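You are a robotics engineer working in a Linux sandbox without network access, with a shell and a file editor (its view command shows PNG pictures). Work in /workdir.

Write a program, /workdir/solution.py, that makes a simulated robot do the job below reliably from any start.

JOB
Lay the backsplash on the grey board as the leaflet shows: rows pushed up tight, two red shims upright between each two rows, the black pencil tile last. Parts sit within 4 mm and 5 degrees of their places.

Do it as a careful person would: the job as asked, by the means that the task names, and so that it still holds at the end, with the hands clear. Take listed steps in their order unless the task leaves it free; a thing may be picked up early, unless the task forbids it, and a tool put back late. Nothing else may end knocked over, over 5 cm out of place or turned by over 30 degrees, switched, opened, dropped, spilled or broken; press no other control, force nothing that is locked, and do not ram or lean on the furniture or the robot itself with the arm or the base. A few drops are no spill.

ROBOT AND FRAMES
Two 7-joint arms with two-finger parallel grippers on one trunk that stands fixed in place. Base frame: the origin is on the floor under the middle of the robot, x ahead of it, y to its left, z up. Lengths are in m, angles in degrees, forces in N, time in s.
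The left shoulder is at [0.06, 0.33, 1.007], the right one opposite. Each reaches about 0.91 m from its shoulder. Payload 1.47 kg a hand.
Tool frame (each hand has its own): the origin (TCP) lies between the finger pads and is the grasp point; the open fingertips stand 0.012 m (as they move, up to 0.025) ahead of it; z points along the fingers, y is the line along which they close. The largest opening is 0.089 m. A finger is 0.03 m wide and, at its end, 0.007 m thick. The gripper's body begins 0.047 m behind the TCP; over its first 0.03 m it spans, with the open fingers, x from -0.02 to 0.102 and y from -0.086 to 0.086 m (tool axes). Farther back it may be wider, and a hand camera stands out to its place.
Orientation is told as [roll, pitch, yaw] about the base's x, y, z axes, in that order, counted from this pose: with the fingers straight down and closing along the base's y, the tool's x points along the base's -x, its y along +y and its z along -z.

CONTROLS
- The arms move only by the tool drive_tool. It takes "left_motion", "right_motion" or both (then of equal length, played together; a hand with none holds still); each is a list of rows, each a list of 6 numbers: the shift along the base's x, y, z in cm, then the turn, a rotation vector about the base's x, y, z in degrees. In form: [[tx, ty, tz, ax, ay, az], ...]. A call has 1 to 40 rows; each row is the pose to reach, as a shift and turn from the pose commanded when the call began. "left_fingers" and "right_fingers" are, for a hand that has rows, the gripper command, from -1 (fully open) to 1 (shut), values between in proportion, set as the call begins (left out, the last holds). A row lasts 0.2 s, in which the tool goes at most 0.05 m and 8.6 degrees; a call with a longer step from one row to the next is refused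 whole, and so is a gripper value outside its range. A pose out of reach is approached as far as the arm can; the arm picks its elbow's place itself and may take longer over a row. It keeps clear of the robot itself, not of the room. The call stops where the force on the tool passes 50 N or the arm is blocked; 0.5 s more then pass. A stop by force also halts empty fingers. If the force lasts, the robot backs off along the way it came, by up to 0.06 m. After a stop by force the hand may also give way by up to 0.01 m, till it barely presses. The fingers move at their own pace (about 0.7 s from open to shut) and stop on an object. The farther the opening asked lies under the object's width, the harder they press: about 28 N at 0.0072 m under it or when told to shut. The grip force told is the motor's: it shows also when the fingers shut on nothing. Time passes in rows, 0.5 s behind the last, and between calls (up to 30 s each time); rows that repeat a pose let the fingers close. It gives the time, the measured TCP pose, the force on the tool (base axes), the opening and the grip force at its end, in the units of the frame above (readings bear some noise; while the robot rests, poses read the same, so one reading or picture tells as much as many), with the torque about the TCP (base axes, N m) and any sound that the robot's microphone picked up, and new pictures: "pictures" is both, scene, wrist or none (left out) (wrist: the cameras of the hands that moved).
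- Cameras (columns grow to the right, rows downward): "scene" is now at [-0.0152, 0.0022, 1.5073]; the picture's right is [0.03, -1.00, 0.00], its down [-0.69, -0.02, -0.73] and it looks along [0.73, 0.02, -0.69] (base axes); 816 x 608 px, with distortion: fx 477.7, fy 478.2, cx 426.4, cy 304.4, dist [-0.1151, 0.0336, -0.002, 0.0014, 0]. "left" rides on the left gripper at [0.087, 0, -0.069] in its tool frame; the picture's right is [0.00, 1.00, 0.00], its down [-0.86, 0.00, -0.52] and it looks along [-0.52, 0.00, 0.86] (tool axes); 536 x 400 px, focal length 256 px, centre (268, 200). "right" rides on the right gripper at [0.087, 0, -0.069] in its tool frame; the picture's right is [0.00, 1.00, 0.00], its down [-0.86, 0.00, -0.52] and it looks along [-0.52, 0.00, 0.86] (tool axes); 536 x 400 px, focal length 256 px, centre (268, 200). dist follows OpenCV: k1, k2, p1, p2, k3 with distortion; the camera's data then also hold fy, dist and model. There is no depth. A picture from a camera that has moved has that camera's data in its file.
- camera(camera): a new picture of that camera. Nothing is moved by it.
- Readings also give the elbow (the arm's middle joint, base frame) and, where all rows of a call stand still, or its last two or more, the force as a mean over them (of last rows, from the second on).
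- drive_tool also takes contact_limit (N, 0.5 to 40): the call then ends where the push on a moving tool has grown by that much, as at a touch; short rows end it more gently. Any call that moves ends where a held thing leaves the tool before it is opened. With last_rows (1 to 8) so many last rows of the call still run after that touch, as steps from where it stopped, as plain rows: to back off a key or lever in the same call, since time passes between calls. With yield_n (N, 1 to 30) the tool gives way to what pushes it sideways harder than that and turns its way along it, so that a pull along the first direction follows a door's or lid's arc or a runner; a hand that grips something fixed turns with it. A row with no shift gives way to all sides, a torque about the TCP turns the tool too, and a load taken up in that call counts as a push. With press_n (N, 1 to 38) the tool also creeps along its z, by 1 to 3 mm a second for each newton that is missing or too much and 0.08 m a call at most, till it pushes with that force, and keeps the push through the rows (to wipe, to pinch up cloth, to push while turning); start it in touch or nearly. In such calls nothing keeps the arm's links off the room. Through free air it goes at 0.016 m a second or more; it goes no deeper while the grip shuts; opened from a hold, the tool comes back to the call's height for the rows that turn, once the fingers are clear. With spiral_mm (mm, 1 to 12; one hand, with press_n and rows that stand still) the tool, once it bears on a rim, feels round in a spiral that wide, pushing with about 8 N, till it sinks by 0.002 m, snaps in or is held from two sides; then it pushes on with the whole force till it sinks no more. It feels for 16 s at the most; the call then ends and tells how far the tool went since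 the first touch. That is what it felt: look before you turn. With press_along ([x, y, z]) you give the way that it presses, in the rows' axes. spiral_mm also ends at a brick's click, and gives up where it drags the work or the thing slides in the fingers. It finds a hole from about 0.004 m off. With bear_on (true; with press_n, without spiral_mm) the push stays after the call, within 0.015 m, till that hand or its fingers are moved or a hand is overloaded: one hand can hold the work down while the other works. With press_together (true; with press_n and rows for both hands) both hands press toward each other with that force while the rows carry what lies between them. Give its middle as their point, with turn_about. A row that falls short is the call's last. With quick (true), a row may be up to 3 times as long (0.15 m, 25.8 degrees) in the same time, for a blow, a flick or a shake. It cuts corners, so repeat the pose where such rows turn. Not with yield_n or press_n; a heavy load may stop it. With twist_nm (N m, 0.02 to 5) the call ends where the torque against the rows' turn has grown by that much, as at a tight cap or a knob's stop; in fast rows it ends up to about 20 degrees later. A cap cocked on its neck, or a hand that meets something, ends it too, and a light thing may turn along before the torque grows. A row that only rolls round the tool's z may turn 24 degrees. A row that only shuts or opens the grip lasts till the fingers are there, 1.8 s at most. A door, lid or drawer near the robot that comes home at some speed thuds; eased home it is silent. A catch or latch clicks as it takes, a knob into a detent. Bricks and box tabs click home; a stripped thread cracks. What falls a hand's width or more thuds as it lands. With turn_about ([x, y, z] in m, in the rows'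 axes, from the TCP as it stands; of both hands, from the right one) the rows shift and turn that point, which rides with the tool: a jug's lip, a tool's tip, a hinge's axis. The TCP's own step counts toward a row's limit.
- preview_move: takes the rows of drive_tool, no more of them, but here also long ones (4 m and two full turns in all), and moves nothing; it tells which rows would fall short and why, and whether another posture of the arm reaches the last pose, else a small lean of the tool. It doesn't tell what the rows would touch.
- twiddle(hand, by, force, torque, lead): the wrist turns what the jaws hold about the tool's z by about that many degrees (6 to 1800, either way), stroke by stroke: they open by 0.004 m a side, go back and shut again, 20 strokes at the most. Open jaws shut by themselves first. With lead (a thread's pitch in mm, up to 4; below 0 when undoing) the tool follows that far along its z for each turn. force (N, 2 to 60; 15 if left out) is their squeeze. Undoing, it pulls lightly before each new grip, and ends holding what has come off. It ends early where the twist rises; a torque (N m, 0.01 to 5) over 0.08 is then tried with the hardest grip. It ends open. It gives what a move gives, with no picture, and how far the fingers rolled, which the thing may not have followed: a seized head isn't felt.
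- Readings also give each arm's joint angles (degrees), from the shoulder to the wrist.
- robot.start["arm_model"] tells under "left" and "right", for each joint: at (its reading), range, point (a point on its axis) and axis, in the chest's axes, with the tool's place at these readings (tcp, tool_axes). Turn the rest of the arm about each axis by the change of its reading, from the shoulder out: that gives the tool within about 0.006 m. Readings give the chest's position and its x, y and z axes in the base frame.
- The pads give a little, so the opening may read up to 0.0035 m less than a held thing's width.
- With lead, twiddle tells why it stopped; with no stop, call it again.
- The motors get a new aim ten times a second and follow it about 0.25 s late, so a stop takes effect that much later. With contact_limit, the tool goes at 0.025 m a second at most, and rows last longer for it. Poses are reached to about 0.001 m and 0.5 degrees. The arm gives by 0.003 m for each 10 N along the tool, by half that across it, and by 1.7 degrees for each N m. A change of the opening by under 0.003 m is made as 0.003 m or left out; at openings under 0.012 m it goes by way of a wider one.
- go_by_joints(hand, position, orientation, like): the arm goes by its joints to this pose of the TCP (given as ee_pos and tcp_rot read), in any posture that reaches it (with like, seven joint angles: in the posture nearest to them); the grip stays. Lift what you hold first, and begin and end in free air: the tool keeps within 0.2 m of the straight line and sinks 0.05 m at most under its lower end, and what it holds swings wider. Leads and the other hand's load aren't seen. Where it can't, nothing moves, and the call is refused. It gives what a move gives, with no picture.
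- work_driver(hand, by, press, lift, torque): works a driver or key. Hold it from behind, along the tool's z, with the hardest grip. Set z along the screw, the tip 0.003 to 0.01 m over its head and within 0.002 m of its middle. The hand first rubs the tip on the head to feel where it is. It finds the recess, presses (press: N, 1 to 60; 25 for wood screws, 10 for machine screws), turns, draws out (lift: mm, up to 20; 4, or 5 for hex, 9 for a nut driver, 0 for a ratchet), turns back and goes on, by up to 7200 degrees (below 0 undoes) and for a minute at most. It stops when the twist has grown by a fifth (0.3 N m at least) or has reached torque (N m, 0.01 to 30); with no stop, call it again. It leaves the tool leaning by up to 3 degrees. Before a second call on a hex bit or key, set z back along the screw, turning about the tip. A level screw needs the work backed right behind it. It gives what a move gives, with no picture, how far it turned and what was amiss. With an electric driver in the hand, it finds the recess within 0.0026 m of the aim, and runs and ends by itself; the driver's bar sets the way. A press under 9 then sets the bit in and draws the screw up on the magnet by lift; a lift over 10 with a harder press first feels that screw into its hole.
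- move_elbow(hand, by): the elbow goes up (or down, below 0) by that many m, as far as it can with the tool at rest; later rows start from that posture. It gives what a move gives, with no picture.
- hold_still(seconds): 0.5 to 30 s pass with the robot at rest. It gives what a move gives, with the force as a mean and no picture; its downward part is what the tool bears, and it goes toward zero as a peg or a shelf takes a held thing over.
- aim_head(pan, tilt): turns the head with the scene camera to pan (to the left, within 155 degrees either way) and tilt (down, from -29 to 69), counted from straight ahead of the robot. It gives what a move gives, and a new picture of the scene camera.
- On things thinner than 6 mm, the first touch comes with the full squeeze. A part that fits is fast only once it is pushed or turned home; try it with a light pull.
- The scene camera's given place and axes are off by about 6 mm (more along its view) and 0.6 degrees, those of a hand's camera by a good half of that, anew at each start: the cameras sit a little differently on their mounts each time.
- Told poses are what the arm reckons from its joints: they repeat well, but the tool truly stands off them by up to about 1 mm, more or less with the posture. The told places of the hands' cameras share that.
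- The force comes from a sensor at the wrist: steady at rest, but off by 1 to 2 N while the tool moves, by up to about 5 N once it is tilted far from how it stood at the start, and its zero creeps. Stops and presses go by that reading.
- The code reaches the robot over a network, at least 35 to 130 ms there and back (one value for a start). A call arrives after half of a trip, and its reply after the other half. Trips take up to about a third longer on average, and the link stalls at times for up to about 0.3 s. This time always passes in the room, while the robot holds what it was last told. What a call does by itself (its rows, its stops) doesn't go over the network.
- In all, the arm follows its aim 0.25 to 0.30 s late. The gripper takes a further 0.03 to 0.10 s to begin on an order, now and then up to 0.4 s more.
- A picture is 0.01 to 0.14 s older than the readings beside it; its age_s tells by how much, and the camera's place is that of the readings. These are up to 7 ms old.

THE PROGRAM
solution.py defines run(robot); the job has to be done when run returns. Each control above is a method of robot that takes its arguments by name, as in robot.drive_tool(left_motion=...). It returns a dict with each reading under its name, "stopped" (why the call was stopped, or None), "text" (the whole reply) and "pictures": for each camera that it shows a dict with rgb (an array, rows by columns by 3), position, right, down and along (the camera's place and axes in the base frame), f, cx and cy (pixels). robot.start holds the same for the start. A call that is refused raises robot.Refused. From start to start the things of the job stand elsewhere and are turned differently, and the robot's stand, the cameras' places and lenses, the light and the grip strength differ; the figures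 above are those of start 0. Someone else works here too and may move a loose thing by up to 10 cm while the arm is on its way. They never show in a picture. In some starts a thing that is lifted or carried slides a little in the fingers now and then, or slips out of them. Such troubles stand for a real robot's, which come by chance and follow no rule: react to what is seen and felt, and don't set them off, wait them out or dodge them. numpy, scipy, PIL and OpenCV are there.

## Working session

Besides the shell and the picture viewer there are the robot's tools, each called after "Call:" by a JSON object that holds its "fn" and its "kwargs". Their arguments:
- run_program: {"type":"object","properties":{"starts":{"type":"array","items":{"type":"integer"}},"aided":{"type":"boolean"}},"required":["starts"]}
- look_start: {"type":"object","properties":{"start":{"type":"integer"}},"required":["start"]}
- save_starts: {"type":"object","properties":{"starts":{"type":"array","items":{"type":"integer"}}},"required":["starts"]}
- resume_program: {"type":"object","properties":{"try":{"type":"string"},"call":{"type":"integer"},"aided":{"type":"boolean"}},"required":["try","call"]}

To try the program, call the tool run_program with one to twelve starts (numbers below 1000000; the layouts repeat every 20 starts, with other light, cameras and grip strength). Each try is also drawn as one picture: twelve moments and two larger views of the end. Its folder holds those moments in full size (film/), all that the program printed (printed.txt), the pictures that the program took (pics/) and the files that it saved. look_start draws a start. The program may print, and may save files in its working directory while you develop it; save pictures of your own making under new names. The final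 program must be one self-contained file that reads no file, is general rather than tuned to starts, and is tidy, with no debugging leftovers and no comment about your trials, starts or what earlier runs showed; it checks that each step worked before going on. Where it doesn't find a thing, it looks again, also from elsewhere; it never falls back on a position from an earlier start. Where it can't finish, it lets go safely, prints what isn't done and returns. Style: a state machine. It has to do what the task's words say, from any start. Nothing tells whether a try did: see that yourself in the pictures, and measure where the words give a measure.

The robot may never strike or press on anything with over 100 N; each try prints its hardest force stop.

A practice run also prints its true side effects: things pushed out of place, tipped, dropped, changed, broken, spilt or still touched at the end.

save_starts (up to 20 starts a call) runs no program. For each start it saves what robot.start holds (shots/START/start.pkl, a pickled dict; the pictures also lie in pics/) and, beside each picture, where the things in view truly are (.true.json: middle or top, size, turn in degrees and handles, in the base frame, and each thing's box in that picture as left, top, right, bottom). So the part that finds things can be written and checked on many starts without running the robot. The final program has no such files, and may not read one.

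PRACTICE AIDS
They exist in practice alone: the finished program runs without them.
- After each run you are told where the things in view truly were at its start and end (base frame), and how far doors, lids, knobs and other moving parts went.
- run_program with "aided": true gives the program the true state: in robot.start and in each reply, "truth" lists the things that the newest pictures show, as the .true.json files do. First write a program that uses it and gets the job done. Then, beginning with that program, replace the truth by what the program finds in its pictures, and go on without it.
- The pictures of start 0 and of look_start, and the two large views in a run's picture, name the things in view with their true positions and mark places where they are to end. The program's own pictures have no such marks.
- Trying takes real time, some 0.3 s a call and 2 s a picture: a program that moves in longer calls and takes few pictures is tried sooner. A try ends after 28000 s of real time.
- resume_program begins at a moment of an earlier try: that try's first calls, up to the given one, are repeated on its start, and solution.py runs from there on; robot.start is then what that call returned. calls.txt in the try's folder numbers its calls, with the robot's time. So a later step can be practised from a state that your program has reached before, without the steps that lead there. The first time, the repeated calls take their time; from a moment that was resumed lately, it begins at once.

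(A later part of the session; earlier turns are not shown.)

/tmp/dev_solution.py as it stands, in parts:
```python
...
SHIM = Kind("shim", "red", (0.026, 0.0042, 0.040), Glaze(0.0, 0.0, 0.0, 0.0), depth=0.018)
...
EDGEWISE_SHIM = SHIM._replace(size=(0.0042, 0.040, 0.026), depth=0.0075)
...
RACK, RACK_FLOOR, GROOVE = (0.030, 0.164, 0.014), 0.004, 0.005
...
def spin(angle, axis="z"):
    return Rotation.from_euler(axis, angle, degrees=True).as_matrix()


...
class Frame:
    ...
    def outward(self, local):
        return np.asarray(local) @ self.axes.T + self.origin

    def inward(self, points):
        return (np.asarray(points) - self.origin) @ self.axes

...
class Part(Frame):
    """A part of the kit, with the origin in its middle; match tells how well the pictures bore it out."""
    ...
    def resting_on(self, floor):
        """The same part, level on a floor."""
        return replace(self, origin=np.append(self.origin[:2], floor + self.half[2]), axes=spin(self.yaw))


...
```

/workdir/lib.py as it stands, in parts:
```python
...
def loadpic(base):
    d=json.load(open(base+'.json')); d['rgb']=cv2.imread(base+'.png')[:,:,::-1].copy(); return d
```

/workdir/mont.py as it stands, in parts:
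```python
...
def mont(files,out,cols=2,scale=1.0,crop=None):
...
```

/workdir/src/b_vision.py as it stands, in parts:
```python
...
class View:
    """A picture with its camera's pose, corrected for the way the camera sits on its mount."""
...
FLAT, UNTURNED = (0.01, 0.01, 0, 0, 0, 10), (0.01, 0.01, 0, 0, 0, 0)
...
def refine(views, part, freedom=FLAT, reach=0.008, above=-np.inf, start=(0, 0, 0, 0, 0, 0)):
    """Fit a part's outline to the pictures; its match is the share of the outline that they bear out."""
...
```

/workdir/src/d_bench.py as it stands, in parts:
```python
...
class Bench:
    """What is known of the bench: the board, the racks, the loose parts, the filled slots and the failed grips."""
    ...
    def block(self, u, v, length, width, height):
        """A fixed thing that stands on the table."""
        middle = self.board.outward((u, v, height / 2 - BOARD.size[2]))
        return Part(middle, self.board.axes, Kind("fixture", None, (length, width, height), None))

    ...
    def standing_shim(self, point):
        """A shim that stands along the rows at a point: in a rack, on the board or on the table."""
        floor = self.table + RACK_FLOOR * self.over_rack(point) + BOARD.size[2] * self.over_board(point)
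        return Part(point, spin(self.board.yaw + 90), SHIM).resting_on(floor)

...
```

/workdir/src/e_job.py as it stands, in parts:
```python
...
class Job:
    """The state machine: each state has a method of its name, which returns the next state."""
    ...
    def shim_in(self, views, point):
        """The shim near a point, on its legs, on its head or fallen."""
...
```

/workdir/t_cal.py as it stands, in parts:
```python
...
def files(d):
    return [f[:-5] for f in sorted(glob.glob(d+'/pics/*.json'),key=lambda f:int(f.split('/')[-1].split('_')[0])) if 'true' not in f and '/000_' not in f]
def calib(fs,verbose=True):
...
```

Call:
{"fn": "run_program", "kwargs": {"starts": [130,131,132,133,134,135,136,137,138,139]}}

```text
start 130: the program ran to its end; ended at 1119 s after 446 calls; force stops 0; side effects: none; picture: runs/036_start130/film.png
truly, at the start (base frame, m): white tile middle [0.437, 0.275, 0.745], turned 12.0 degrees; green tile middle [0.42, -0.245, 0.745], turned 0.0 degrees; blue half tile middle [0.549, -0.244, 0.745], turned 2.0 degrees; green half tile middle [0.549, 0.456, 0.745], turned -12.0 degrees; white tile middle [0.579, 0.363, 0.745], turned 13.0 degrees; white tile middle [0.423, 0.448, 0.745], turned 7.0 degrees; tile shim middle [0.715, -0.168, 0.764], turned -90.0 degrees; blue tile middle [0.591, -0.312, 0.745], turned -1.0 degrees; white tile middle [0.449, 0.353, 0.745], turned -3.0 degrees; green half tile middle [0.644, -0.234, 0.745], turned -6.0 degrees; tile shim middle [0.715, 0.35, 0.764], turned -90.0 degrees; tile shim middle [0.715, -0.23, 0.764], turned -90.0 degrees; white half tile middle [0.645, 0.486, 0.745], turned -13.0 degrees; blue tile middle [0.431, -0.36, 0.745], turned 13.0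 degrees; white tile middle [0.596, 0.255, 0.745], turned -12.0 degrees; tile shim middle [0.715, 0.288, 0.764], turned -90.0 degrees
truly, at the end (base frame, m): white tile middle [0.445, 0.141, 0.756], turned -90.0 degrees; green tile middle [0.445, 0.033, 0.756], turned 90.0 degrees; blue half tile middle [0.445, -0.05, 0.756], turned 90.0 degrees; green half tile middle [0.499, 0.17, 0.756], turned -90.0 degrees; white tile middle [0.5, 0.086, 0.756], turned -89.0 degrees; white tile middle [0.555, 0.032, 0.756], turned -90.0 degrees; tile shim middle [0.581, 0.17, 0.771], turned -90.0 degrees; tile shim middle [0.472, -0.05, 0.771], turned -90.0 degrees; blue tile middle [0.553, 0.143, 0.756], turned 90.0 degrees; white tile middle [0.499, -0.023, 0.756], turned -90.0 degrees; green half tile middle [0.553, -0.05, 0.756], turned 0.0 degrees; tile shim middle [0.526, 0.17, 0.771], turned -90.0 degrees; tile shim middle [0.526, -0.051, 0.771], turned -90.0 degrees; white half tile middle [0.608, 0.17, 0.756], turned -180.0 degrees; blue tile middle [0.607, 0.088, 0.756], turned 90.0 degrees; white tile middle [0.608, -0.023, 0.756], turned -90.0 degrees
Setback in CARRY: a part slipped from the left hand
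Setback in CARRY: a part slipped from the right hand
Setback in CARRY: a part slipped from the left hand
The backsplash is laid.

start 131: the program ran to its end; ended at 1075 s after 435 calls; force stops 0; side effects: none; picture: runs/036_start131/film.png
truly, at the start (base frame, m): white tile middle [0.444, 0.315, 0.745], turned 4.0 degrees; green tile middle [0.443, -0.149, 0.745], turned -24.0 degrees; blue half tile middle [0.562, -0.214, 0.745], turned 3.0 degrees; green half tile middle [0.556, 0.507, 0.745], turned -8.0 degrees; white tile middle [0.589, 0.399, 0.745], turned 1.0 degrees; white tile middle [0.455, 0.531, 0.745], turned -7.0 degrees; tile shim middle [0.715, -0.118, 0.764], turned -90.0 degrees; blue tile middle [0.591, -0.299, 0.745], turned 0.0 degrees; white tile middle [0.457, 0.419, 0.745], turned 19.0 degrees; green half tile middle [0.574, -0.138, 0.745], turned 30.0 degrees; tile shim middle [0.715, 0.4, 0.764], turned -90.0 degrees; tile shim middle [0.715, -0.18, 0.764], turned -90.0 degrees; white half tile middle [0.646, 0.494, 0.745], turned 20.0 degrees; blue tile middle [0.437, -0.295, 0.745], turned 13.0 degrees; white tile middle [0.607, 0.315, 0.745], turned 20.0 degrees; tile shim middle [0.715, 0.338, 0.764], turned -90.0 degrees
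truly, at the end (base frame, m): white tile middle [0.445, 0.193, 0.756], turned -90.0 degrees; green tile middle [0.445, 0.083, 0.756], turned 90.0 degrees; blue half tile middle [0.445, 0.0, 0.756], turned 90.0 degrees; green half tile middle [0.499, 0.22, 0.756], turned -90.0 degrees; white tile middle [0.499, 0.027, 0.756], turned -90.0 degrees; white tile middle [0.608, 0.028, 0.756], turned -90.0 degrees; tile shim middle [0.581, 0.22, 0.771], turned -90.0 degrees; tile shim middle [0.472, 0.001, 0.771], turned -90.0 degrees; blue tile middle [0.553, 0.193, 0.756], turned 90.0 degrees; white tile middle [0.5, 0.137, 0.756], turned -89.0 degrees; green half tile middle [0.553, 0.0, 0.756], turned 90.0 degrees; tile shim middle [0.526, 0.22, 0.771], turned -90.0 degrees; tile shim middle [0.526, 0.001, 0.771], turned -90.0 degrees; white half tile middle [0.608, 0.22, 0.756], turned -90.0 degrees; blue tile middle [0.607, 0.139, 0.756], turned 90.0 degrees; white tile middle [0.556, 0.083, 0.756], turned -90.0 degrees
The backsplash is laid.

start 132: the program ran to its end; ended at 967 s after 379 calls; force stops 0; side effects: none; picture: runs/036_start132/film.png
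truly, at the start (base frame, m): white tile middle [0.442, 0.287, 0.745], turned 1.0 degrees; green tile middle [0.434, -0.22, 0.745], turned -6.0 degrees; blue half tile middle [0.563, -0.232, 0.745], turned -144.0 degrees; green half tile middle [0.563, 0.429, 0.745], turned -30.0 degrees; white tile middle [0.596, 0.353, 0.745], turned -2.0 degrees; white tile middle [0.458, 0.476, 0.745], turned -2.0 degrees; tile shim middle [0.715, 0.412, 0.764], turned -90.0 degrees; tile shim middle [0.715, -0.168, 0.764], turned -90.0 degrees; blue tile middle [0.589, -0.35, 0.745], turned 9.0 degrees; white tile middle [0.455, 0.393, 0.745], turned 8.0 degrees; green half tile middle [0.651, -0.255, 0.745], turned -3.0 degrees; tile shim middle [0.715, 0.35, 0.764], turned -90.0 degrees; tile shim middle [0.715, -0.23, 0.764], turned -90.0 degrees; white half tile middle [0.656, 0.48, 0.745], turned 0.0 degrees; blue tile middle [0.433, -0.324, 0.745], turned -38.0 degrees; white tile middle [0.566, 0.265, 0.745], turned -7.0 degrees
truly, at the end (base frame, m): white tile middle [0.445, 0.142, 0.756], turned -90.0 degrees; green tile middle [0.445, 0.033, 0.756], turned 90.0 degrees; blue half tile middle [0.445, -0.048, 0.756], turned -90.0 degrees; green half tile middle [0.499, 0.17, 0.756], turned -90.0 degrees; white tile middle [0.5, 0.088, 0.756], turned -89.0 degrees; white tile middle [0.608, -0.022, 0.756], turned -90.0 degrees; tile shim middle [0.581, 0.17, 0.771], turned -90.0 degrees; tile shim middle [0.472, -0.05, 0.771], turned -90.0 degrees; blue tile middle [0.553, 0.143, 0.756], turned 90.0 degrees; white tile middle [0.555, 0.034, 0.756], turned -90.0 degrees; green half tile middle [0.553, -0.051, 0.756], turned 90.0 degrees; tile shim middle [0.526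, 0.171, 0.771], turned -90.0 degrees; tile shim middle [0.526, -0.05, 0.771], turned -90.0 degrees; white half tile middle [0.608, 0.17, 0.756], turned -90.0 degrees; blue tile middle [0.608, 0.087, 0.756], turned 90.0 degrees; white tile middle [0.499, -0.021, 0.756], turned -90.0 degrees
The backsplash is laid.

start 133: the program ran to its end; ended at 1484 s after 654 calls; force stops 0; side effects: none; picture: runs/036_start133/film.png
truly, at the start (base frame, m): white tile middle [0.433, 0.223, 0.745], turned -5.0 degrees; green tile middle [0.42, -0.291, 0.745], turned 1.0 degrees; blue half tile middle [0.525, -0.291, 0.745], turned 0.0 degrees; green half tile middle [0.564, 0.417, 0.745], turned -1.0 degrees; white tile middle [0.588, 0.31, 0.745], turned -2.0 degrees; white tile middle [0.441, 0.426, 0.745], turned 8.0 degrees; tile shim middle [0.715, 0.362, 0.764], turned -90.0 degrees; tile shim middle [0.715, -0.218, 0.764], turned -90.0 degrees; blue tile middle [0.602, -0.374, 0.745], turned 2.0 degrees; white tile middle [0.431, 0.322, 0.745], turned -33.0 degrees; green half tile middle [0.644, -0.297, 0.745], turned -4.0 degrees; tile shim middle [0.715, 0.3, 0.764], turned -90.0 degrees; tile shim middle [0.715, -0.28, 0.764], turned -90.0 degrees; white half tile middle [0.654, 0.419, 0.745], turned 26.0 degrees; blue tile middle [0.475, -0.378, 0.745], turned -27.0 degrees; white tile middle [0.57, 0.215, 0.745], turned -5.0 degrees
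truly, at the end (base frame, m): white tile middle [0.445, 0.091, 0.756], turned -90.0 degrees; green tile middle [0.445, -0.018, 0.756], turned 90.0 degrees; blue half tile middle [0.445, -0.1, 0.756], turned 90.0 degrees; green half tile middle [0.502, 0.12, 0.756], turned -90.0 degrees; white tile middle [0.506, 0.036, 0.756], turned -90.0 degrees; white tile middle [0.441, 0.426, 0.745], turned 8.0 degrees; tile shim middle [0.715, 0.362, 0.764], turned -90.0 degrees; tile shim middle [0.715, -0.248, 0.757], turned 0.0 degrees; blue tile middle [0.602, -0.374, 0.745], turned 2.0 degrees; white tile middle [0.431, 0.322, 0.745], turned -33.0 degrees; green half tile middle [0.644, -0.297, 0.745], turned -4.0 degrees; tile shim middle [0.715, 0.3, 0.764], turned -90.0 degrees; tile shim middle [0.715, -0.309, 0.764], turned -90.0 degrees; white half tile middle [0.654, 0.419, 0.745], turned 26.0 degrees; blue tile middle [0.475, -0.378, 0.745], turned -27.0 degrees; white tile middle [0.502, -0.073, 0.756], turned -90.0 degrees
Setback in CARRY: a part slipped from the right hand
Setback in CARRY: a part slipped from the right hand
Setback in APPROACH: the shim is not where it was
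Setback in APPROACH: the shim is not where it was
Setback in APPROACH: the shim is not where it was
Setback in APPROACH: the shim is not where it was
Setback in APPROACH: the shim is not where it was
Setback in APPROACH: the shim is not where it was
Setback in APPROACH: the shim is not where it was
Setback in APPROACH: the shim is not where it was
Setback in FREE: the shim was not felt
Setback in APPROACH: the shim is not where it was
Setback in APPROACH: the shim is not where it was
Setback in APPROACH: the shim is not where it was
Setback in APPROACH: the shim is not where it was
Setback in APPROACH: the shim is not where it was
Setback in APPROACH: the shim is not where it was
Setback in APPROACH: the shim is not where it was
Setback in APPROACH: the shim is not where it was
Setback in APPROACH: the shim is not where it was
Setback in APPROACH: the shim is not where it was
Setback in APPROACH: the shim is not where it was
Setback in APPROACH: the shim is not where it was
Setback in APPROACH: the shim is not where it was
Setback in APPROACH: the shim is not where it was
Setback in APPROACH: the shim is not where it was
Setback in APPROACH: the shim is not where it was
Setback in APPROACH: the shim is not where it was
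Setback in APPROACH: the shim is not where it was
Setback in APPROACH: the shim is not where it was
Setback in APPROACH: the shim is not where it was
Not done: the shim of row 2 at +110 mm is missing; the shim of row 2 at -110 mm is missing; the blue tile of row 3 at +82 mm is missing; the white tile of row 3 at -28 mm is missing; the green half tile of row 3 at -110 mm is missing; the shim of row 3 at +110 mm is missing; the shim of row 3 at -110 mm is missing; the white half tile of row 4 at +110 mm is missing; the blue tile of row 4 at +28 mm is missing; the white tile of row 4 at -82 mm is missing; the shim of row 4 at +110 mm is missing; the shim of row 4 at -110 mm is missing; the pencil tile of row 5 at +0 mm is missing; the green half tile of row 2 at +110 mm is off its place; the white tile of row 2 at +28 mm is off its place; the white tile of row 2 at -82 mm is off its place.

start 134: the program ran to its end; ended at 954 s after 383 calls; force stops 0; side effects: none; picture: runs/036_start134/film.png
truly, at the start (base frame, m): white tile middle [0.41, 0.115, 0.745], turned 4.0 degrees; green tile middle [0.38, -0.355, 0.745], turned 36.0 degrees; blue half tile middle [0.494, -0.41, 0.745], turned -6.0 degrees; green half tile middle [0.51, 0.29, 0.745], turned -2.0 degrees; white tile middle [0.533, 0.221, 0.745], turned -2.0 degrees; white tile middle [0.389, 0.311, 0.745], turned 0.0 degrees; tile shim middle [0.665, 0.262, 0.764], turned -90.0 degrees; tile shim middle [0.665, -0.318, 0.764], turned -90.0 degrees; blue tile middle [0.544, -0.497, 0.745], turned 23.0 degrees; white tile middle [0.387, 0.19, 0.745], turned -4.0 degrees; green half tile middle [0.588, -0.349, 0.745], turned 4.0 degrees; tile shim middle [0.665, 0.2,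 0.764], turned -90.0 degrees; tile shim middle [0.665, -0.38, 0.764], turned -90.0 degrees; white half tile middle [0.584, 0.338, 0.745], turned -12.0 degrees; blue tile middle [0.393, -0.475, 0.745], turned -25.0 degrees; white tile middle [0.544, 0.112, 0.745], turned -8.0 degrees
truly, at the end (base frame, m): white tile middle [0.395, -0.008, 0.756], turned -90.0 degrees; green tile middle [0.395, -0.117, 0.756], turned 90.0 degrees; blue half tile middle [0.395, -0.201, 0.756], turned 90.0 degrees; green half tile middle [0.449, 0.02, 0.756], turned -90.0 degrees; white tile middle [0.449, -0.063, 0.756], turned -90.0 degrees; white tile middle [0.558, -0.173, 0.756], turned -90.0 degrees; tile shim middle [0.531, 0.02, 0.771], turned -90.0 degrees; tile shim middle [0.422, -0.199, 0.771], turned -90.0 degrees; blue tile middle [0.557, -0.063, 0.756], turned 90.0 degrees; white tile middle [0.449, -0.173, 0.756], turned -90.0 degrees; green half tile middle [0.503, -0.201, 0.756], turned 90.0 degrees; tile shim middle [0.476, 0.019, 0.771], turned -90.0 degrees; tile shim middle [0.476, -0.2, 0.771], turned -90.0 degrees; white half tile middle [0.558, 0.02, 0.756], turned -90.0 degrees; blue tile middle [0.503, -0.008, 0.756], turned 90.0 degrees; white tile middle [0.503, -0.118, 0.756], turned -90.0 degrees
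The backsplash is laid.

start 135: the program ran to its end; ended at 1071 s after 427 calls; force stops 0; side effects: none; picture: runs/036_start135/film.png
truly, at the start (base frame, m): white tile middle [0.404, 0.22, 0.745], turned -4.0 degrees; green tile middle [0.372, -0.261, 0.745], turned 4.0 degrees; blue half tile middle [0.511, -0.284, 0.745], turned -9.0 degrees; green half tile middle [0.512, 0.433, 0.745], turned -1.0 degrees; white tile middle [0.563, 0.308, 0.745], turned 4.0 degrees; white tile middle [0.396, 0.404, 0.745], turned -7.0 degrees; tile shim middle [0.665, 0.362, 0.764], turned -90.0 degrees; tile shim middle [0.665, -0.218, 0.764], turned -90.0 degrees; blue tile middle [0.535, -0.395, 0.745], turned 22.0 degrees; white tile middle [0.381, 0.318, 0.745], turned -5.0 degrees; green half tile middle [0.597, -0.26, 0.745], turned 6.0 degrees; tile shim middle [0.665, 0.3, 0.764], turned -90.0 degrees; tile shim middle [0.665, -0.28, 0.764], turned -90.0 degrees; white half tile middle [0.583, 0.387, 0.745], turned 2.0 degrees; blue tile middle [0.402, -0.404, 0.745], turned 6.0 degrees; white tile middle [0.551, 0.198, 0.745], turned -1.0 degrees
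truly, at the end (base frame, m): white tile middle [0.395, 0.092, 0.756], turned -90.0 degrees; green tile middle [0.395, -0.018, 0.756], turned 90.0 degrees; blue half tile middle [0.395, -0.1, 0.756], turned 90.0 degrees; green half tile middle [0.449, 0.12, 0.756], turned -90.0 degrees; white tile middle [0.449, -0.073, 0.756], turned -90.0 degrees; white tile middle [0.505, -0.018, 0.756], turned -90.0 degrees; tile shim middle [0.531, 0.12, 0.771], turned -90.0 degrees; tile shim middle [0.422, -0.1, 0.771], turned -90.0 degrees; blue tile middle [0.557, 0.038, 0.756], turned 90.0 degrees; white tile middle [0.449, 0.037, 0.756], turned -90.0 degrees; green half tile middle [0.503, -0.101, 0.756], turned 90.0 degrees; tile shim middle [0.476, 0.12, 0.771], turned -90.0 degrees; tile shim middle [0.476, -0.101, 0.771], turned -90.0 degrees; white half tile middle [0.558, 0.12, 0.756], turned -90.0 degrees; blue tile middle [0.503, 0.093, 0.756], turned 90.0 degrees; white tile middle [0.558, -0.073, 0.756], turned -90.0 degrees
Setback in CARRY: a part slipped from the left hand
The backsplash is laid.

start 136: the program ran to its end; ended at 1246 s after 512 calls; force stops 0; side effects: none; picture: runs/036_start136/film.png
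truly, at the start (base frame, m): white tile middle [0.36, 0.321, 0.745], turned 2.0 degrees; green tile middle [0.354, -0.177, 0.745], turned 14.0 degrees; blue half tile middle [0.457, -0.206, 0.745], turned 6.0 degrees; green half tile middle [0.462, 0.528, 0.745], turned -13.0 degrees; white tile middle [0.496, 0.414, 0.745], turned -2.0 degrees; white tile middle [0.349, 0.482, 0.745], turned -2.0 degrees; tile shim middle [0.615, 0.462, 0.764], turned -90.0 degrees; tile shim middle [0.615, -0.118, 0.764], turned -90.0 degrees; blue tile middle [0.499, -0.291, 0.745], turned -19.0 degrees; white tile middle [0.345, 0.397, 0.745], turned 8.0 degrees; green half tile middle [0.526, -0.163, 0.745], turned 0.0 degrees; tile shim middle [0.615, 0.4, 0.764], turned -90.0 degrees; tile shim middle [0.615, -0.18, 0.764], turned -90.0 degrees; white half tile middle [0.556, 0.51, 0.745], turned -2.0 degrees; blue tile middle [0.353, -0.287, 0.745], turned -32.0 degrees; white tile middle [0.493, 0.315, 0.745], turned 10.0 degrees
truly, at the end (base frame, m): white tile middle [0.345, 0.192, 0.756], turned -90.0 degrees; green tile middle [0.345, 0.083, 0.756], turned 90.0 degrees; blue half tile middle [0.345, 0.001, 0.756], turned 90.0 degrees; green half tile middle [0.399, 0.22, 0.756], turned -90.0 degrees; white tile middle [0.4, 0.136, 0.756], turned -90.0 degrees; white tile middle [0.453, 0.083, 0.756], turned -91.0 degrees; tile shim middle [0.481, 0.22, 0.771], turned -90.0 degrees; tile shim middle [0.372, 0.0, 0.771], turned -90.0 degrees; blue tile middle [0.453, 0.192, 0.756], turned 90.0 degrees; white tile middle [0.508, 0.027, 0.756], turned -90.0 degrees; green half tile middle [0.453, 0.0, 0.756], turned 90.0 degrees; tile shim middle [0.426, 0.22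, 0.771], turned -90.0 degrees; tile shim middle [0.426, 0.0, 0.771], turned -90.0 degrees; white half tile middle [0.508, 0.22, 0.756], turned -90.0 degrees; blue tile middle [0.508, 0.138, 0.756], turned 90.0 degrees; white tile middle [0.399, 0.027, 0.756], turned -90.0 degrees
Setback in APPROACH: the green tile is not where it was
Setback in CARRY: a part slipped from the left hand
Setback in CARRY: a part slipped from the right hand
Setback in CARRY: a part slipped from the right hand
Setback in CARRY: a part slipped from the right hand
The backsplash is laid.

start 137: the program ran to its end; ended at 1178 s after 478 calls; force stops 0; side effects: none; picture: runs/036_start137/film.png
truly, at the start (base frame, m): white tile middle [0.349, 0.111, 0.745], turned 2.0 degrees; green tile middle [0.353, -0.365, 0.745], turned -14.0 degrees; blue half tile middle [0.466, -0.399, 0.745], turned 8.0 degrees; green half tile middle [0.461, 0.336, 0.745], turned 5.0 degrees; white tile middle [0.523, 0.216, 0.745], turned 7.0 degrees; white tile middle [0.364, 0.323, 0.745], turned 4.0 degrees; tile shim middle [0.615, 0.262, 0.764], turned -90.0 degrees; tile shim middle [0.615, -0.318, 0.764], turned -90.0 degrees; blue tile middle [0.515, -0.484, 0.745], turned 19.0 degrees; white tile middle [0.336, 0.204, 0.745], turned 10.0 degrees; green half tile middle [0.461, -0.321, 0.745], turned -3.0 degrees; tile shim middle [0.615, 0.2, 0.764], turned -90.0 degrees; tile shim middle [0.615, -0.38, 0.764], turned -90.0 degrees; white half tile middle [0.539, 0.336, 0.745], turned -33.0 degrees; blue tile middle [0.344, -0.47, 0.745], turned 35.0 degrees; white tile middle [0.494, 0.145, 0.745], turned 0.0 degrees
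truly, at the end (base frame, m): white tile middle [0.345, -0.008, 0.756], turned -90.0 degrees; green tile middle [0.345, -0.117, 0.756], turned 90.0 degrees; blue half tile middle [0.345, -0.2, 0.756], turned 90.0 degrees; green half tile middle [0.399, 0.02, 0.756], turned -90.0 degrees; white tile middle [0.398, -0.063, 0.756], turned -90.0 degrees; white tile middle [0.454, -0.118, 0.756], turned -90.0 degrees; tile shim middle [0.481, 0.019, 0.771], turned -90.0 degrees; tile shim middle [0.372, -0.201, 0.771], turned -90.0 degrees; blue tile middle [0.453, -0.009, 0.756], turned 90.0 degrees; white tile middle [0.508, -0.172, 0.756], turned -90.0 degrees; green half tile middle [0.453, -0.2, 0.756], turned 90.0 degrees; tile shim middle [0.426, 0.019, 0.771], turned -90.0 degrees; tile shim middle [0.426, -0.201, 0.771], turned -90.0 degrees; white half tile middle [0.508, 0.019, 0.756], turned -90.0 degrees; blue tile middle [0.507, -0.062, 0.756], turned 90.0 degrees; white tile middle [0.399, -0.173, 0.756], turned -90.0 degrees
Setback in PUSH: the fingers met something behind the white tile of row 2 at -82 mm
Setback in CARRY: a part slipped from the right hand
Setback in CARRY: a part slipped from the right hand
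The backsplash is laid.

start 138: the program ran to its end; ended at 947 s after 383 calls; force stops 0; side effects: none; picture: runs/036_start138/film.png
truly, at the start (base frame, m): white tile middle [0.328, 0.274, 0.745], turned -12.0 degrees; green tile middle [0.356, -0.233, 0.745], turned -20.0 degrees; blue half tile middle [0.461, -0.22, 0.745], turned 2.0 degrees; green half tile middle [0.462, 0.439, 0.745], turned -5.0 degrees; white tile middle [0.498, 0.358, 0.745], turned 15.0 degrees; white tile middle [0.36, 0.458, 0.745], turned 4.0 degrees; tile shim middle [0.615, 0.412, 0.764], turned -90.0 degrees; tile shim middle [0.615, -0.168, 0.764], turned -90.0 degrees; blue tile middle [0.478, -0.355, 0.745], turned 13.0 degrees; white tile middle [0.327, 0.355, 0.745], turned 4.0 degrees; green half tile middle [0.549, -0.221, 0.745], turned 3.0 degrees; tile shim middle [0.615, 0.35, 0.764], turned -90.0 degrees; tile shim middle [0.615, -0.23, 0.764], turned -90.0 degrees; white half tile middle [0.554, 0.481, 0.745], turned 21.0 degrees; blue tile middle [0.342, -0.357, 0.745], turned 19.0 degrees; white tile middle [0.497, 0.246, 0.745], turned 8.0 degrees
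truly, at the end (base frame, m): white tile middle [0.345, 0.142, 0.756], turned -90.0 degrees; green tile middle [0.345, 0.033, 0.756], turned 90.0 degrees; blue half tile middle [0.345, -0.05, 0.756], turned 90.0 degrees; green half tile middle [0.399, 0.169, 0.756], turned -90.0 degrees; white tile middle [0.399, 0.087, 0.756], turned -89.0 degrees; white tile middle [0.454, 0.032, 0.756], turned -90.0 degrees; tile shim middle [0.48, 0.171, 0.771], turned -90.0 degrees; tile shim middle [0.372, -0.05, 0.771], turned -90.0 degrees; blue tile middle [0.453, 0.143, 0.756], turned 90.0 degrees; white tile middle [0.399, -0.023, 0.756], turned -90.0 degrees; green half tile middle [0.453, -0.049, 0.756], turned 90.0 degrees; tile shim middle [0.426, 0.17, 0.771], turned -90.0 degrees; tile shim middle [0.426, -0.051, 0.771], turned -90.0 degrees; white half tile middle [0.508, 0.17, 0.756], turned -90.0 degrees; blue tile middle [0.507, 0.088, 0.756], turned 90.0 degrees; white tile middle [0.508, -0.023, 0.756], turned -90.0 degrees
The backsplash is laid.

start 139: the program ran to its end; ended at 1111 s after 443 calls; force stops 0; side effects: none; picture: runs/036_start139/film.png
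truly, at the start (base frame, m): white tile middle [0.471, 0.163, 0.745], turned 1.0 degrees; green tile middle [0.507, -0.302, 0.745], turned -10.0 degrees; blue half tile middle [0.616, -0.311, 0.745], turned 6.0 degrees; green half tile middle [0.619, 0.369, 0.745], turned 2.0 degrees; white tile middle [0.625, 0.252, 0.745], turned -4.0 degrees; white tile middle [0.5, 0.375, 0.745], turned 16.0 degrees; tile shim middle [0.765, 0.312, 0.764], turned -90.0 degrees; tile shim middle [0.765, -0.268, 0.764], turned -90.0 degrees; blue tile middle [0.661, -0.423, 0.745], turned 12.0 degrees; white tile middle [0.482, 0.273, 0.745], turned 13.0 degrees; green half tile middle [0.696, -0.324, 0.745], turned 21.0 degrees; tile shim middle [0.765, 0.25, 0.764], turned -90.0 degrees; tile shim middle [0.765, -0.33, 0.764], turned -90.0 degrees; white half tile middle [0.685, 0.381, 0.745], turned 0.0 degrees; blue tile middle [0.513, -0.455, 0.745], turned 11.0 degrees; white tile middle [0.613, 0.143, 0.745], turned -4.0 degrees
truly, at the end (base frame, m): white tile middle [0.495, 0.042, 0.756], turned -90.0 degrees; green tile middle [0.495, -0.068, 0.756], turned 90.0 degrees; blue half tile middle [0.495, -0.151, 0.756], turned 90.0 degrees; green half tile middle [0.549, 0.07, 0.756], turned -90.0 degrees; white tile middle [0.549, -0.123, 0.756], turned -90.0 degrees; white tile middle [0.604, -0.068, 0.756], turned -90.0 degrees; tile shim middle [0.576, 0.069, 0.771], turned -90.0 degrees; tile shim middle [0.576, -0.15, 0.771], turned -90.0 degrees; blue tile middle [0.603, 0.042, 0.756], turned 90.0 degrees; white tile middle [0.55, -0.013, 0.756], turned -90.0 degrees; green half tile middle [0.603, -0.151, 0.756], turned 90.0 degrees; tile shim middle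 [0.522, 0.07, 0.771], turned -90.0 degrees; tile shim middle [0.522, -0.15, 0.771], turned -90.0 degrees; white half tile middle [0.658, 0.07, 0.756], turned -90.0 degrees; blue tile middle [0.657, -0.012, 0.756], turned 90.0 degrees; white tile middle [0.658, -0.122, 0.756], turned -90.0 degrees
The backsplash is laid.
```

```bash
cd /workdir && ls runs/036_start133/pics/*.png | sed 's/.*\///' | sort -n | tr '\n' ' ' | cut -c1-1500; echo; grep -n -E "camera|aim_head|go_by" runs/036_start133/calls.txt | awk '{printf "%s ", $1}' | sed 's/[0-9]*://g' | cut -c1-400; cat t_cal.py | head -40; cat mont.py
```

```text
000_left.png 000_right.png 000_scene.png 004_scene.png 005_left.png 006_left.png 008_left.png 009_left.png 011_left.png 018_right.png 020_right.png 021_right.png 023_right.png 030_scene.png 031_right.png 042_scene.png 043_right.png 044_right.png 046_right.png 047_right.png 060_right.png 074_right.png 077_left.png 090_left.png 094_right.png 107_right.png 128_left.png 129_left.png 130_left.png 143_left.png 150_left.png 151_left.png 163_left.png 164_left.png 176_left.png 189_right.png 199_scene.png 200_right.png 201_right.png 202_right.png 203_right.png 204_right.png 205_right.png 206_right.png 210_scene.png 211_right.png 212_right.png 213_right.png 214_right.png 215_right.png 216_right.png 217_right.png 225_right.png 228_scene.png 229_right.png 230_right.png 231_right.png 232_right.png 233_right.png 234_right.png 235_right.png 243_right.png 246_scene.png 247_right.png 248_right.png 249_right.png 250_right.png 251_right.png 252_right.png 253_right.png 261_right.png 264_scene.png 265_right.png 266_right.png 267_right.png 268_right.png 269_right.png 270_right.png 271_right.png 279_right.png 282_scene.png 283_right.png 284_right.png 285_right.png 286_right.png 287_right.png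 288_right.png 289_right.png 297_right.png 300_scene.png 301_right.png 302_right.png 303_right.png 304_right.png 305_right.png 306_right.png 307_right.png 314_right.png 319_scene.png 320_right.png 321_right.png 322_right.png 323_right.png 324_right.png 325_right.png 327_left.png 329_right.png 330_right.png 331_ri

1 2 3 12 20 21 29 30 70 161 162 172 189 206 223 240 257 274 275 299 312 329 346 363 380 397 414 415 432 449 466 483 500 517 518 535 552 569 586 603 620 621 638 
"""replay the calibration of an un-aided try from its pictures"""
from rp import *
def files(d):
    return [f[:-5] for f in sorted(glob.glob(d+'/pics/*.json'),key=lambda f:int(f.split('/')[-1].split('_')[0])) if 'true' not in f and '/000_' not in f]
def calib(fs,verbose=True):
    view=View(loadpic(fs[0])); base=Frame(np.zeros(3),np.eye(3))
    view.grey=view.mean_logs(lattice(np.arange(0.35,0.75,0.01),np.arange(-0.45,0.45,0.01),BOARD_HEIGHT))
    for found in search(view,BOARD,base,(0.3,0.8),(-0.35,0.35),BOARD_HEIGHT-BOARD.size[2],cell=0.004):
        board=Frame(found.origin,spin(wrap(found.yaw,90))); board.origin=board.outward((-BOARD.size[0]/2,0,BOARD.size[2]/2))
        if len(Job.screws_in(view,board,0.012))>=4: break
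    if verbose: print('guess',board.origin,board.yaw)
    sightings=[(2,view,Job.screws_in(view,board,0.012))]; greys={}
    v=View(loadpic(fs[1])); t=time.time(); offs=[p-board.outward(s) for s,p,_ in Job.screws_in(v,board,0.06)]
    if verbose: print('offsets',(np.array(offs)[:,:2]*1000).round(1).tolist(),'%.2fs'%(time.time()-t))
    guess=board; board=Frame(board.origin+np.median(offs,0),board.axes); fs=[fs[0]]+fs[-8:]
    for k,f in enumerate(fs[1:9]):
        v=View(loadpic(f)); sightings.append((k//4,v,Job.screws_in(v,board,0.028)))
        face=lattice(np.linspace(0.03,0.25,12),np.linspace(-0.11,0.11,12))
        greys.setdefault(k//4,v.mean_logs(board.outward(face)))
    def board_of(values): return Frame(np.append(board.origin[:2]+values[:2],0.751),spin(board.yaw+np.degrees(values[2])))
    def misses(values):
        mounts,placed,result=values[3:].reshape(3,6),board_of(values),[]
        for index,view,screws in sightings:
            view.remount(mounts[index]); result+=[view.project(placed.outward(s))-p for s,_,p in screws]
        return np.concatenate(result)
    doubt=np.concatenate([[1,1,1],np.tile([0.004]*3+[0.007]*3,2),[0.007]*3+[0.011]*3]); values=np.zeros(len(doubt))
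    for softness in (5.0,0.4):
        values=least_squares(lambda x:np.append(misses(x),0.3*x/doubt),values,loss='soft_l1',f_scale=softness,x_scale=0.001).x
    m=misses(values).reshape(-1,2)
    if verbose:
        print('n',m.size,'median',np.median(abs(m)),board_of(values).origin,board_of(values).yaw,(values[3:]*1000).reshape(3,6).round(1)); k=0
        for i,v,s in sightings: print(i,len(s),np.linalg.norm(m[k:k+len(s)],axis=1).round(1)); k+=len(s)
    return board_of(values),values[3:].reshape(3,6),greys,m,guess
if __name__=='__main__':
    fs=files(sys.argv[1]); calib(fs[:9]); 
    if 'scene' in fs[9] and 'left' in fs[10] and 'left' in fs[13]: calib(fs[9:18])
import sys,cv2,numpy as np
def mont(files,out,cols=2,scale=1.0,crop=None):
    ims=[]
    for f in files:
        im=cv2.imread(f) if isinstance(f,str) else f
        if crop: im=im[crop[1]:crop[3],crop[0]:crop[2]]
        if scale!=1: im=cv2.resize(im,None,fx=scale,fy=scale,interpolation=cv2.INTER_CUBIC if scale>1 else cv2.INTER_AREA)
        ims.append(im)
    h=max(i.shape[0] for i in ims);w=max(i.shape[1] for i in ims)
    rows=(len(ims)+cols-1)//cols
    M=np.zeros((rows*h,cols*w,3),np.uint8)
    for k,i in enumerate(ims):
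        M[(k//cols)*h:(k//cols)*h+i.shape[0],(k%cols)*w:(k%cols)*w+i.shape[1]]=i
    cv2.imwrite(out,M)
```

```bash
cd /workdir && python3 - <<'EOF'
from mont import *
d='runs/036_start133/pics/'; ims=[]
for n in ('189_right','204_right','212_right','215_right','216_right','217_right','225_right','229_right','233_right'):
    im=cv2.imread(d+n+'.png'); cv2.putText(im,n,(5,20),0,0.7,(0,255,255),2); ims.append(im)
mont(ims,'v/a.png',3,0.9)
EOF
```

```text
(no output)
```

View /workdir/v/a.png

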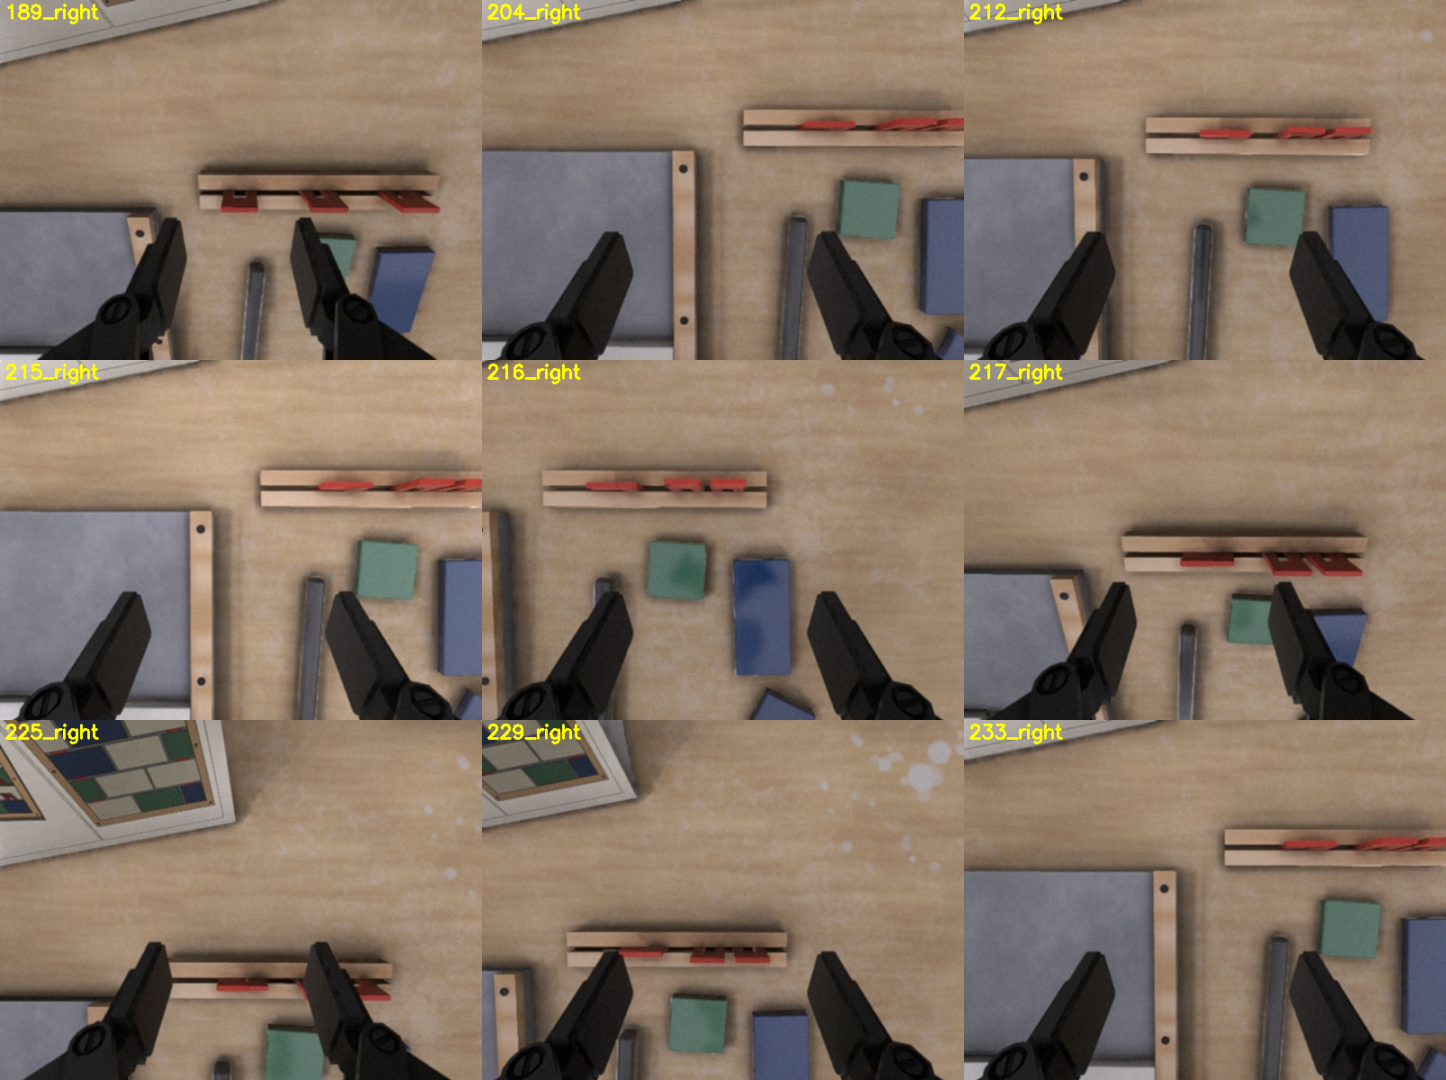

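```bash
cd /workdir && cat > t_rack.py <<'EOF'
from t_cal import *
d='runs/036_start133'; fs=files(d)
board,mounts,greys,m,guess=calib(fs[:10],False); b=Bench(board)
def V(n):
    f=[f for f in fs if f.split('/')[-1].startswith('%03d_'%n)][0]; k=int('right' in f.split('/')[-1]); return View(loadpic(f),mounts[k],greys[k])
rack=b.racks[-1]=b.block(0.295,-0.29,*RACK); floor=b.table+RACK_FLOOR
pp=lambda p:'%s %s m%.2f'%((np.array(p.kind.size)*1000).round(),(board.inward(p.origin)*1000).round(1),p.match)
j=Job.__new__(Job); j.bench=b
if __name__=='__main__':
  for ns in ((211,212,213),(214,215,216)):
    views=[V(n) for n in ns]; pt=board.outward((0.295,-0.255,0.0))
    for name,vs in (('stale',(-0.29,-0.352)),('fresh',(-0.319,-0.352))):
        b.loose=[b.standing_shim(board.outward((0.295,v,0))) for v in vs]
        r=j.shim_in(views,pt); print(ns,name,r and pp(r))
    t=time.time()
    for kind,yaw,above in ((SHIM,90,floor+0.023),(EDGEWISE_SHIM,0,rack.top+0.003)):
        out={}
        for v in np.arange(-0.072,0.073,0.006):
            g=Part(rack.outward((0,v,0)),spin(rack.yaw+yaw),kind).resting_on(floor); f=refine(views,g,UNTURNED,0.005,above)
            if f.match>0.4: out.setdefault(round(board.inward(f.origin)[1]/0.003),pp(f))
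        print('   ',list(out.values()))
    print('   %.1fs'%(time.time()-t))
EOF
python3 t_rack.py
```

```text
(211, 212, 213) stale [ 4. 40. 26.] [ 294.  -260.8    6. ] m0.91
(211, 212, 213) fresh [ 4. 40. 26.] [ 294.  -260.8    6. ] m0.91
    ['[26.  4. 40.] [ 294. -352.   13.] m0.80', '[26.  4. 40.] [ 294.2 -341.4   13. ] m0.57', '[26.  4. 40.] [ 294.2 -337.1   13. ] m0.62', '[26.  4. 40.] [ 294.3 -329.8   13. ] m0.55', '[26.  4. 40.] [ 293.7 -319.1   13. ] m0.87', '[26.  4. 40.] [ 291.3 -280.2   13. ] m0.44', '[26.  4. 40.] [ 291.8 -274.4   13. ] m0.49', '[26.  4. 40.] [ 292.  -268.6   13. ] m0.54', '[26.  4. 40.] [ 291.9 -264.8   13. ] m0.54', '[26.  4. 40.] [ 292.1 -255.2   13. ] m0.49']
    ['[ 4. 40. 26.] [ 296.7 -360.1    6. ] m0.43', '[ 4. 40. 26.] [ 296.7 -354.1    6. ] m0.52', '[ 4. 40. 26.] [ 296.6 -339.4    6. ] m0.60', '[ 4. 40. 26.] [ 296.6 -333.8    6. ] m0.60', '[ 4. 40. 26.] [ 296.5 -329.5    6. ] m0.69', '[ 4. 40. 26.] [ 296.3 -326.2    6. ] m0.60', '[ 4. 40. 26.] [ 296.5 -314.7    6. ] m0.56', '[ 4. 40. 26.] [ 296.5 -312.3    6. ] m0.46', '[ 4. 40. 26.] [ 296.4 -301.4    6. ] m0.43', '[ 4. 40. 26.] [ 294.1 -273.2    6. ] m0.56', '[ 4. 40. 26.] [ 294.  -263.8    6. ] m0.76', '[ 4. 40. 26.] [ 294. -261.    6.] m0.91', '[ 4. 40. 26.] [ 294.1 -256.9    6. ] m0.72', '[ 4. 40. 26.] [ 294.2 -249.3    6. ] m0.55', '[ 4. 40. 26.] [ 294.2 -246.9    6. ] m0.51', '[ 4. 40. 26.] [ 294.2 -241.8    6. ] m0.47']
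   1.7s
(214, 215, 216) stale [ 4. 40. 26.] [ 294.4 -259.1    6. ] m0.88
(214, 215, 216) fresh [ 4. 40. 26.] [ 294.4 -259.1    6. ] m0.88
    ['[26.  4. 40.] [ 294.5 -352.2   13. ] m0.90', '[26.  4. 40.] [ 294.4 -333.9   13. ] m0.51', '[26.  4. 40.] [ 294.4 -329.6   13. ] m0.59', '[26.  4. 40.] [ 294.4 -328.5   13. ] m0.64', '[26.  4. 40.] [ 294.2 -318.6   13. ] m0.86', '[26.  4. 40.] [ 293.8 -306.3   13. ] m0.40', '[26.  4. 40.] [ 291.3 -273.9   13. ] m0.46', '[26.  4. 40.] [ 291.5 -270.6   13. ] m0.43', '[26.  4. 40.] [ 291.6 -268.2   13. ] m0.41', '[26.  4. 40.] [ 292.2 -254.9   13. ] m0.40', '[26.  4. 40.] [ 292.1 -252.2   13. ] m0.44']
    ['[ 4. 40. 26.] [ 297.2 -357.8    6. ] m0.47', '[ 4. 40. 26.] [ 297.1 -345.6    6. ] m0.58', '[ 4. 40. 26.] [ 297.2 -335.4    6. ] m0.62', '[ 4. 40. 26.] [ 296.8 -326.8    6. ] m0.58', '[ 4. 40. 26.] [ 296.7 -323.5    6. ] m0.55', '[ 4. 40. 26.] [ 297.1 -309.9    6. ] m0.50', '[ 4. 40. 26.] [ 294.6 -288.6    6. ] m0.43', '[ 4. 40. 26.] [ 294.2 -280.3    6. ] m0.46', '[ 4. 40. 26.] [ 294.3 -262.7    6. ] m0.89', '[ 4. 40. 26.] [ 294.4 -259.4    6. ] m0.91', '[ 4. 40. 26.] [ 294.4 -253.1    6. ] m0.68', '[ 4. 40. 26.] [ 294.5 -247.     6. ] m0.59', '[ 4. 40. 26.] [ 294.3 -244.     6. ] m0.47']
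   1.8s
```

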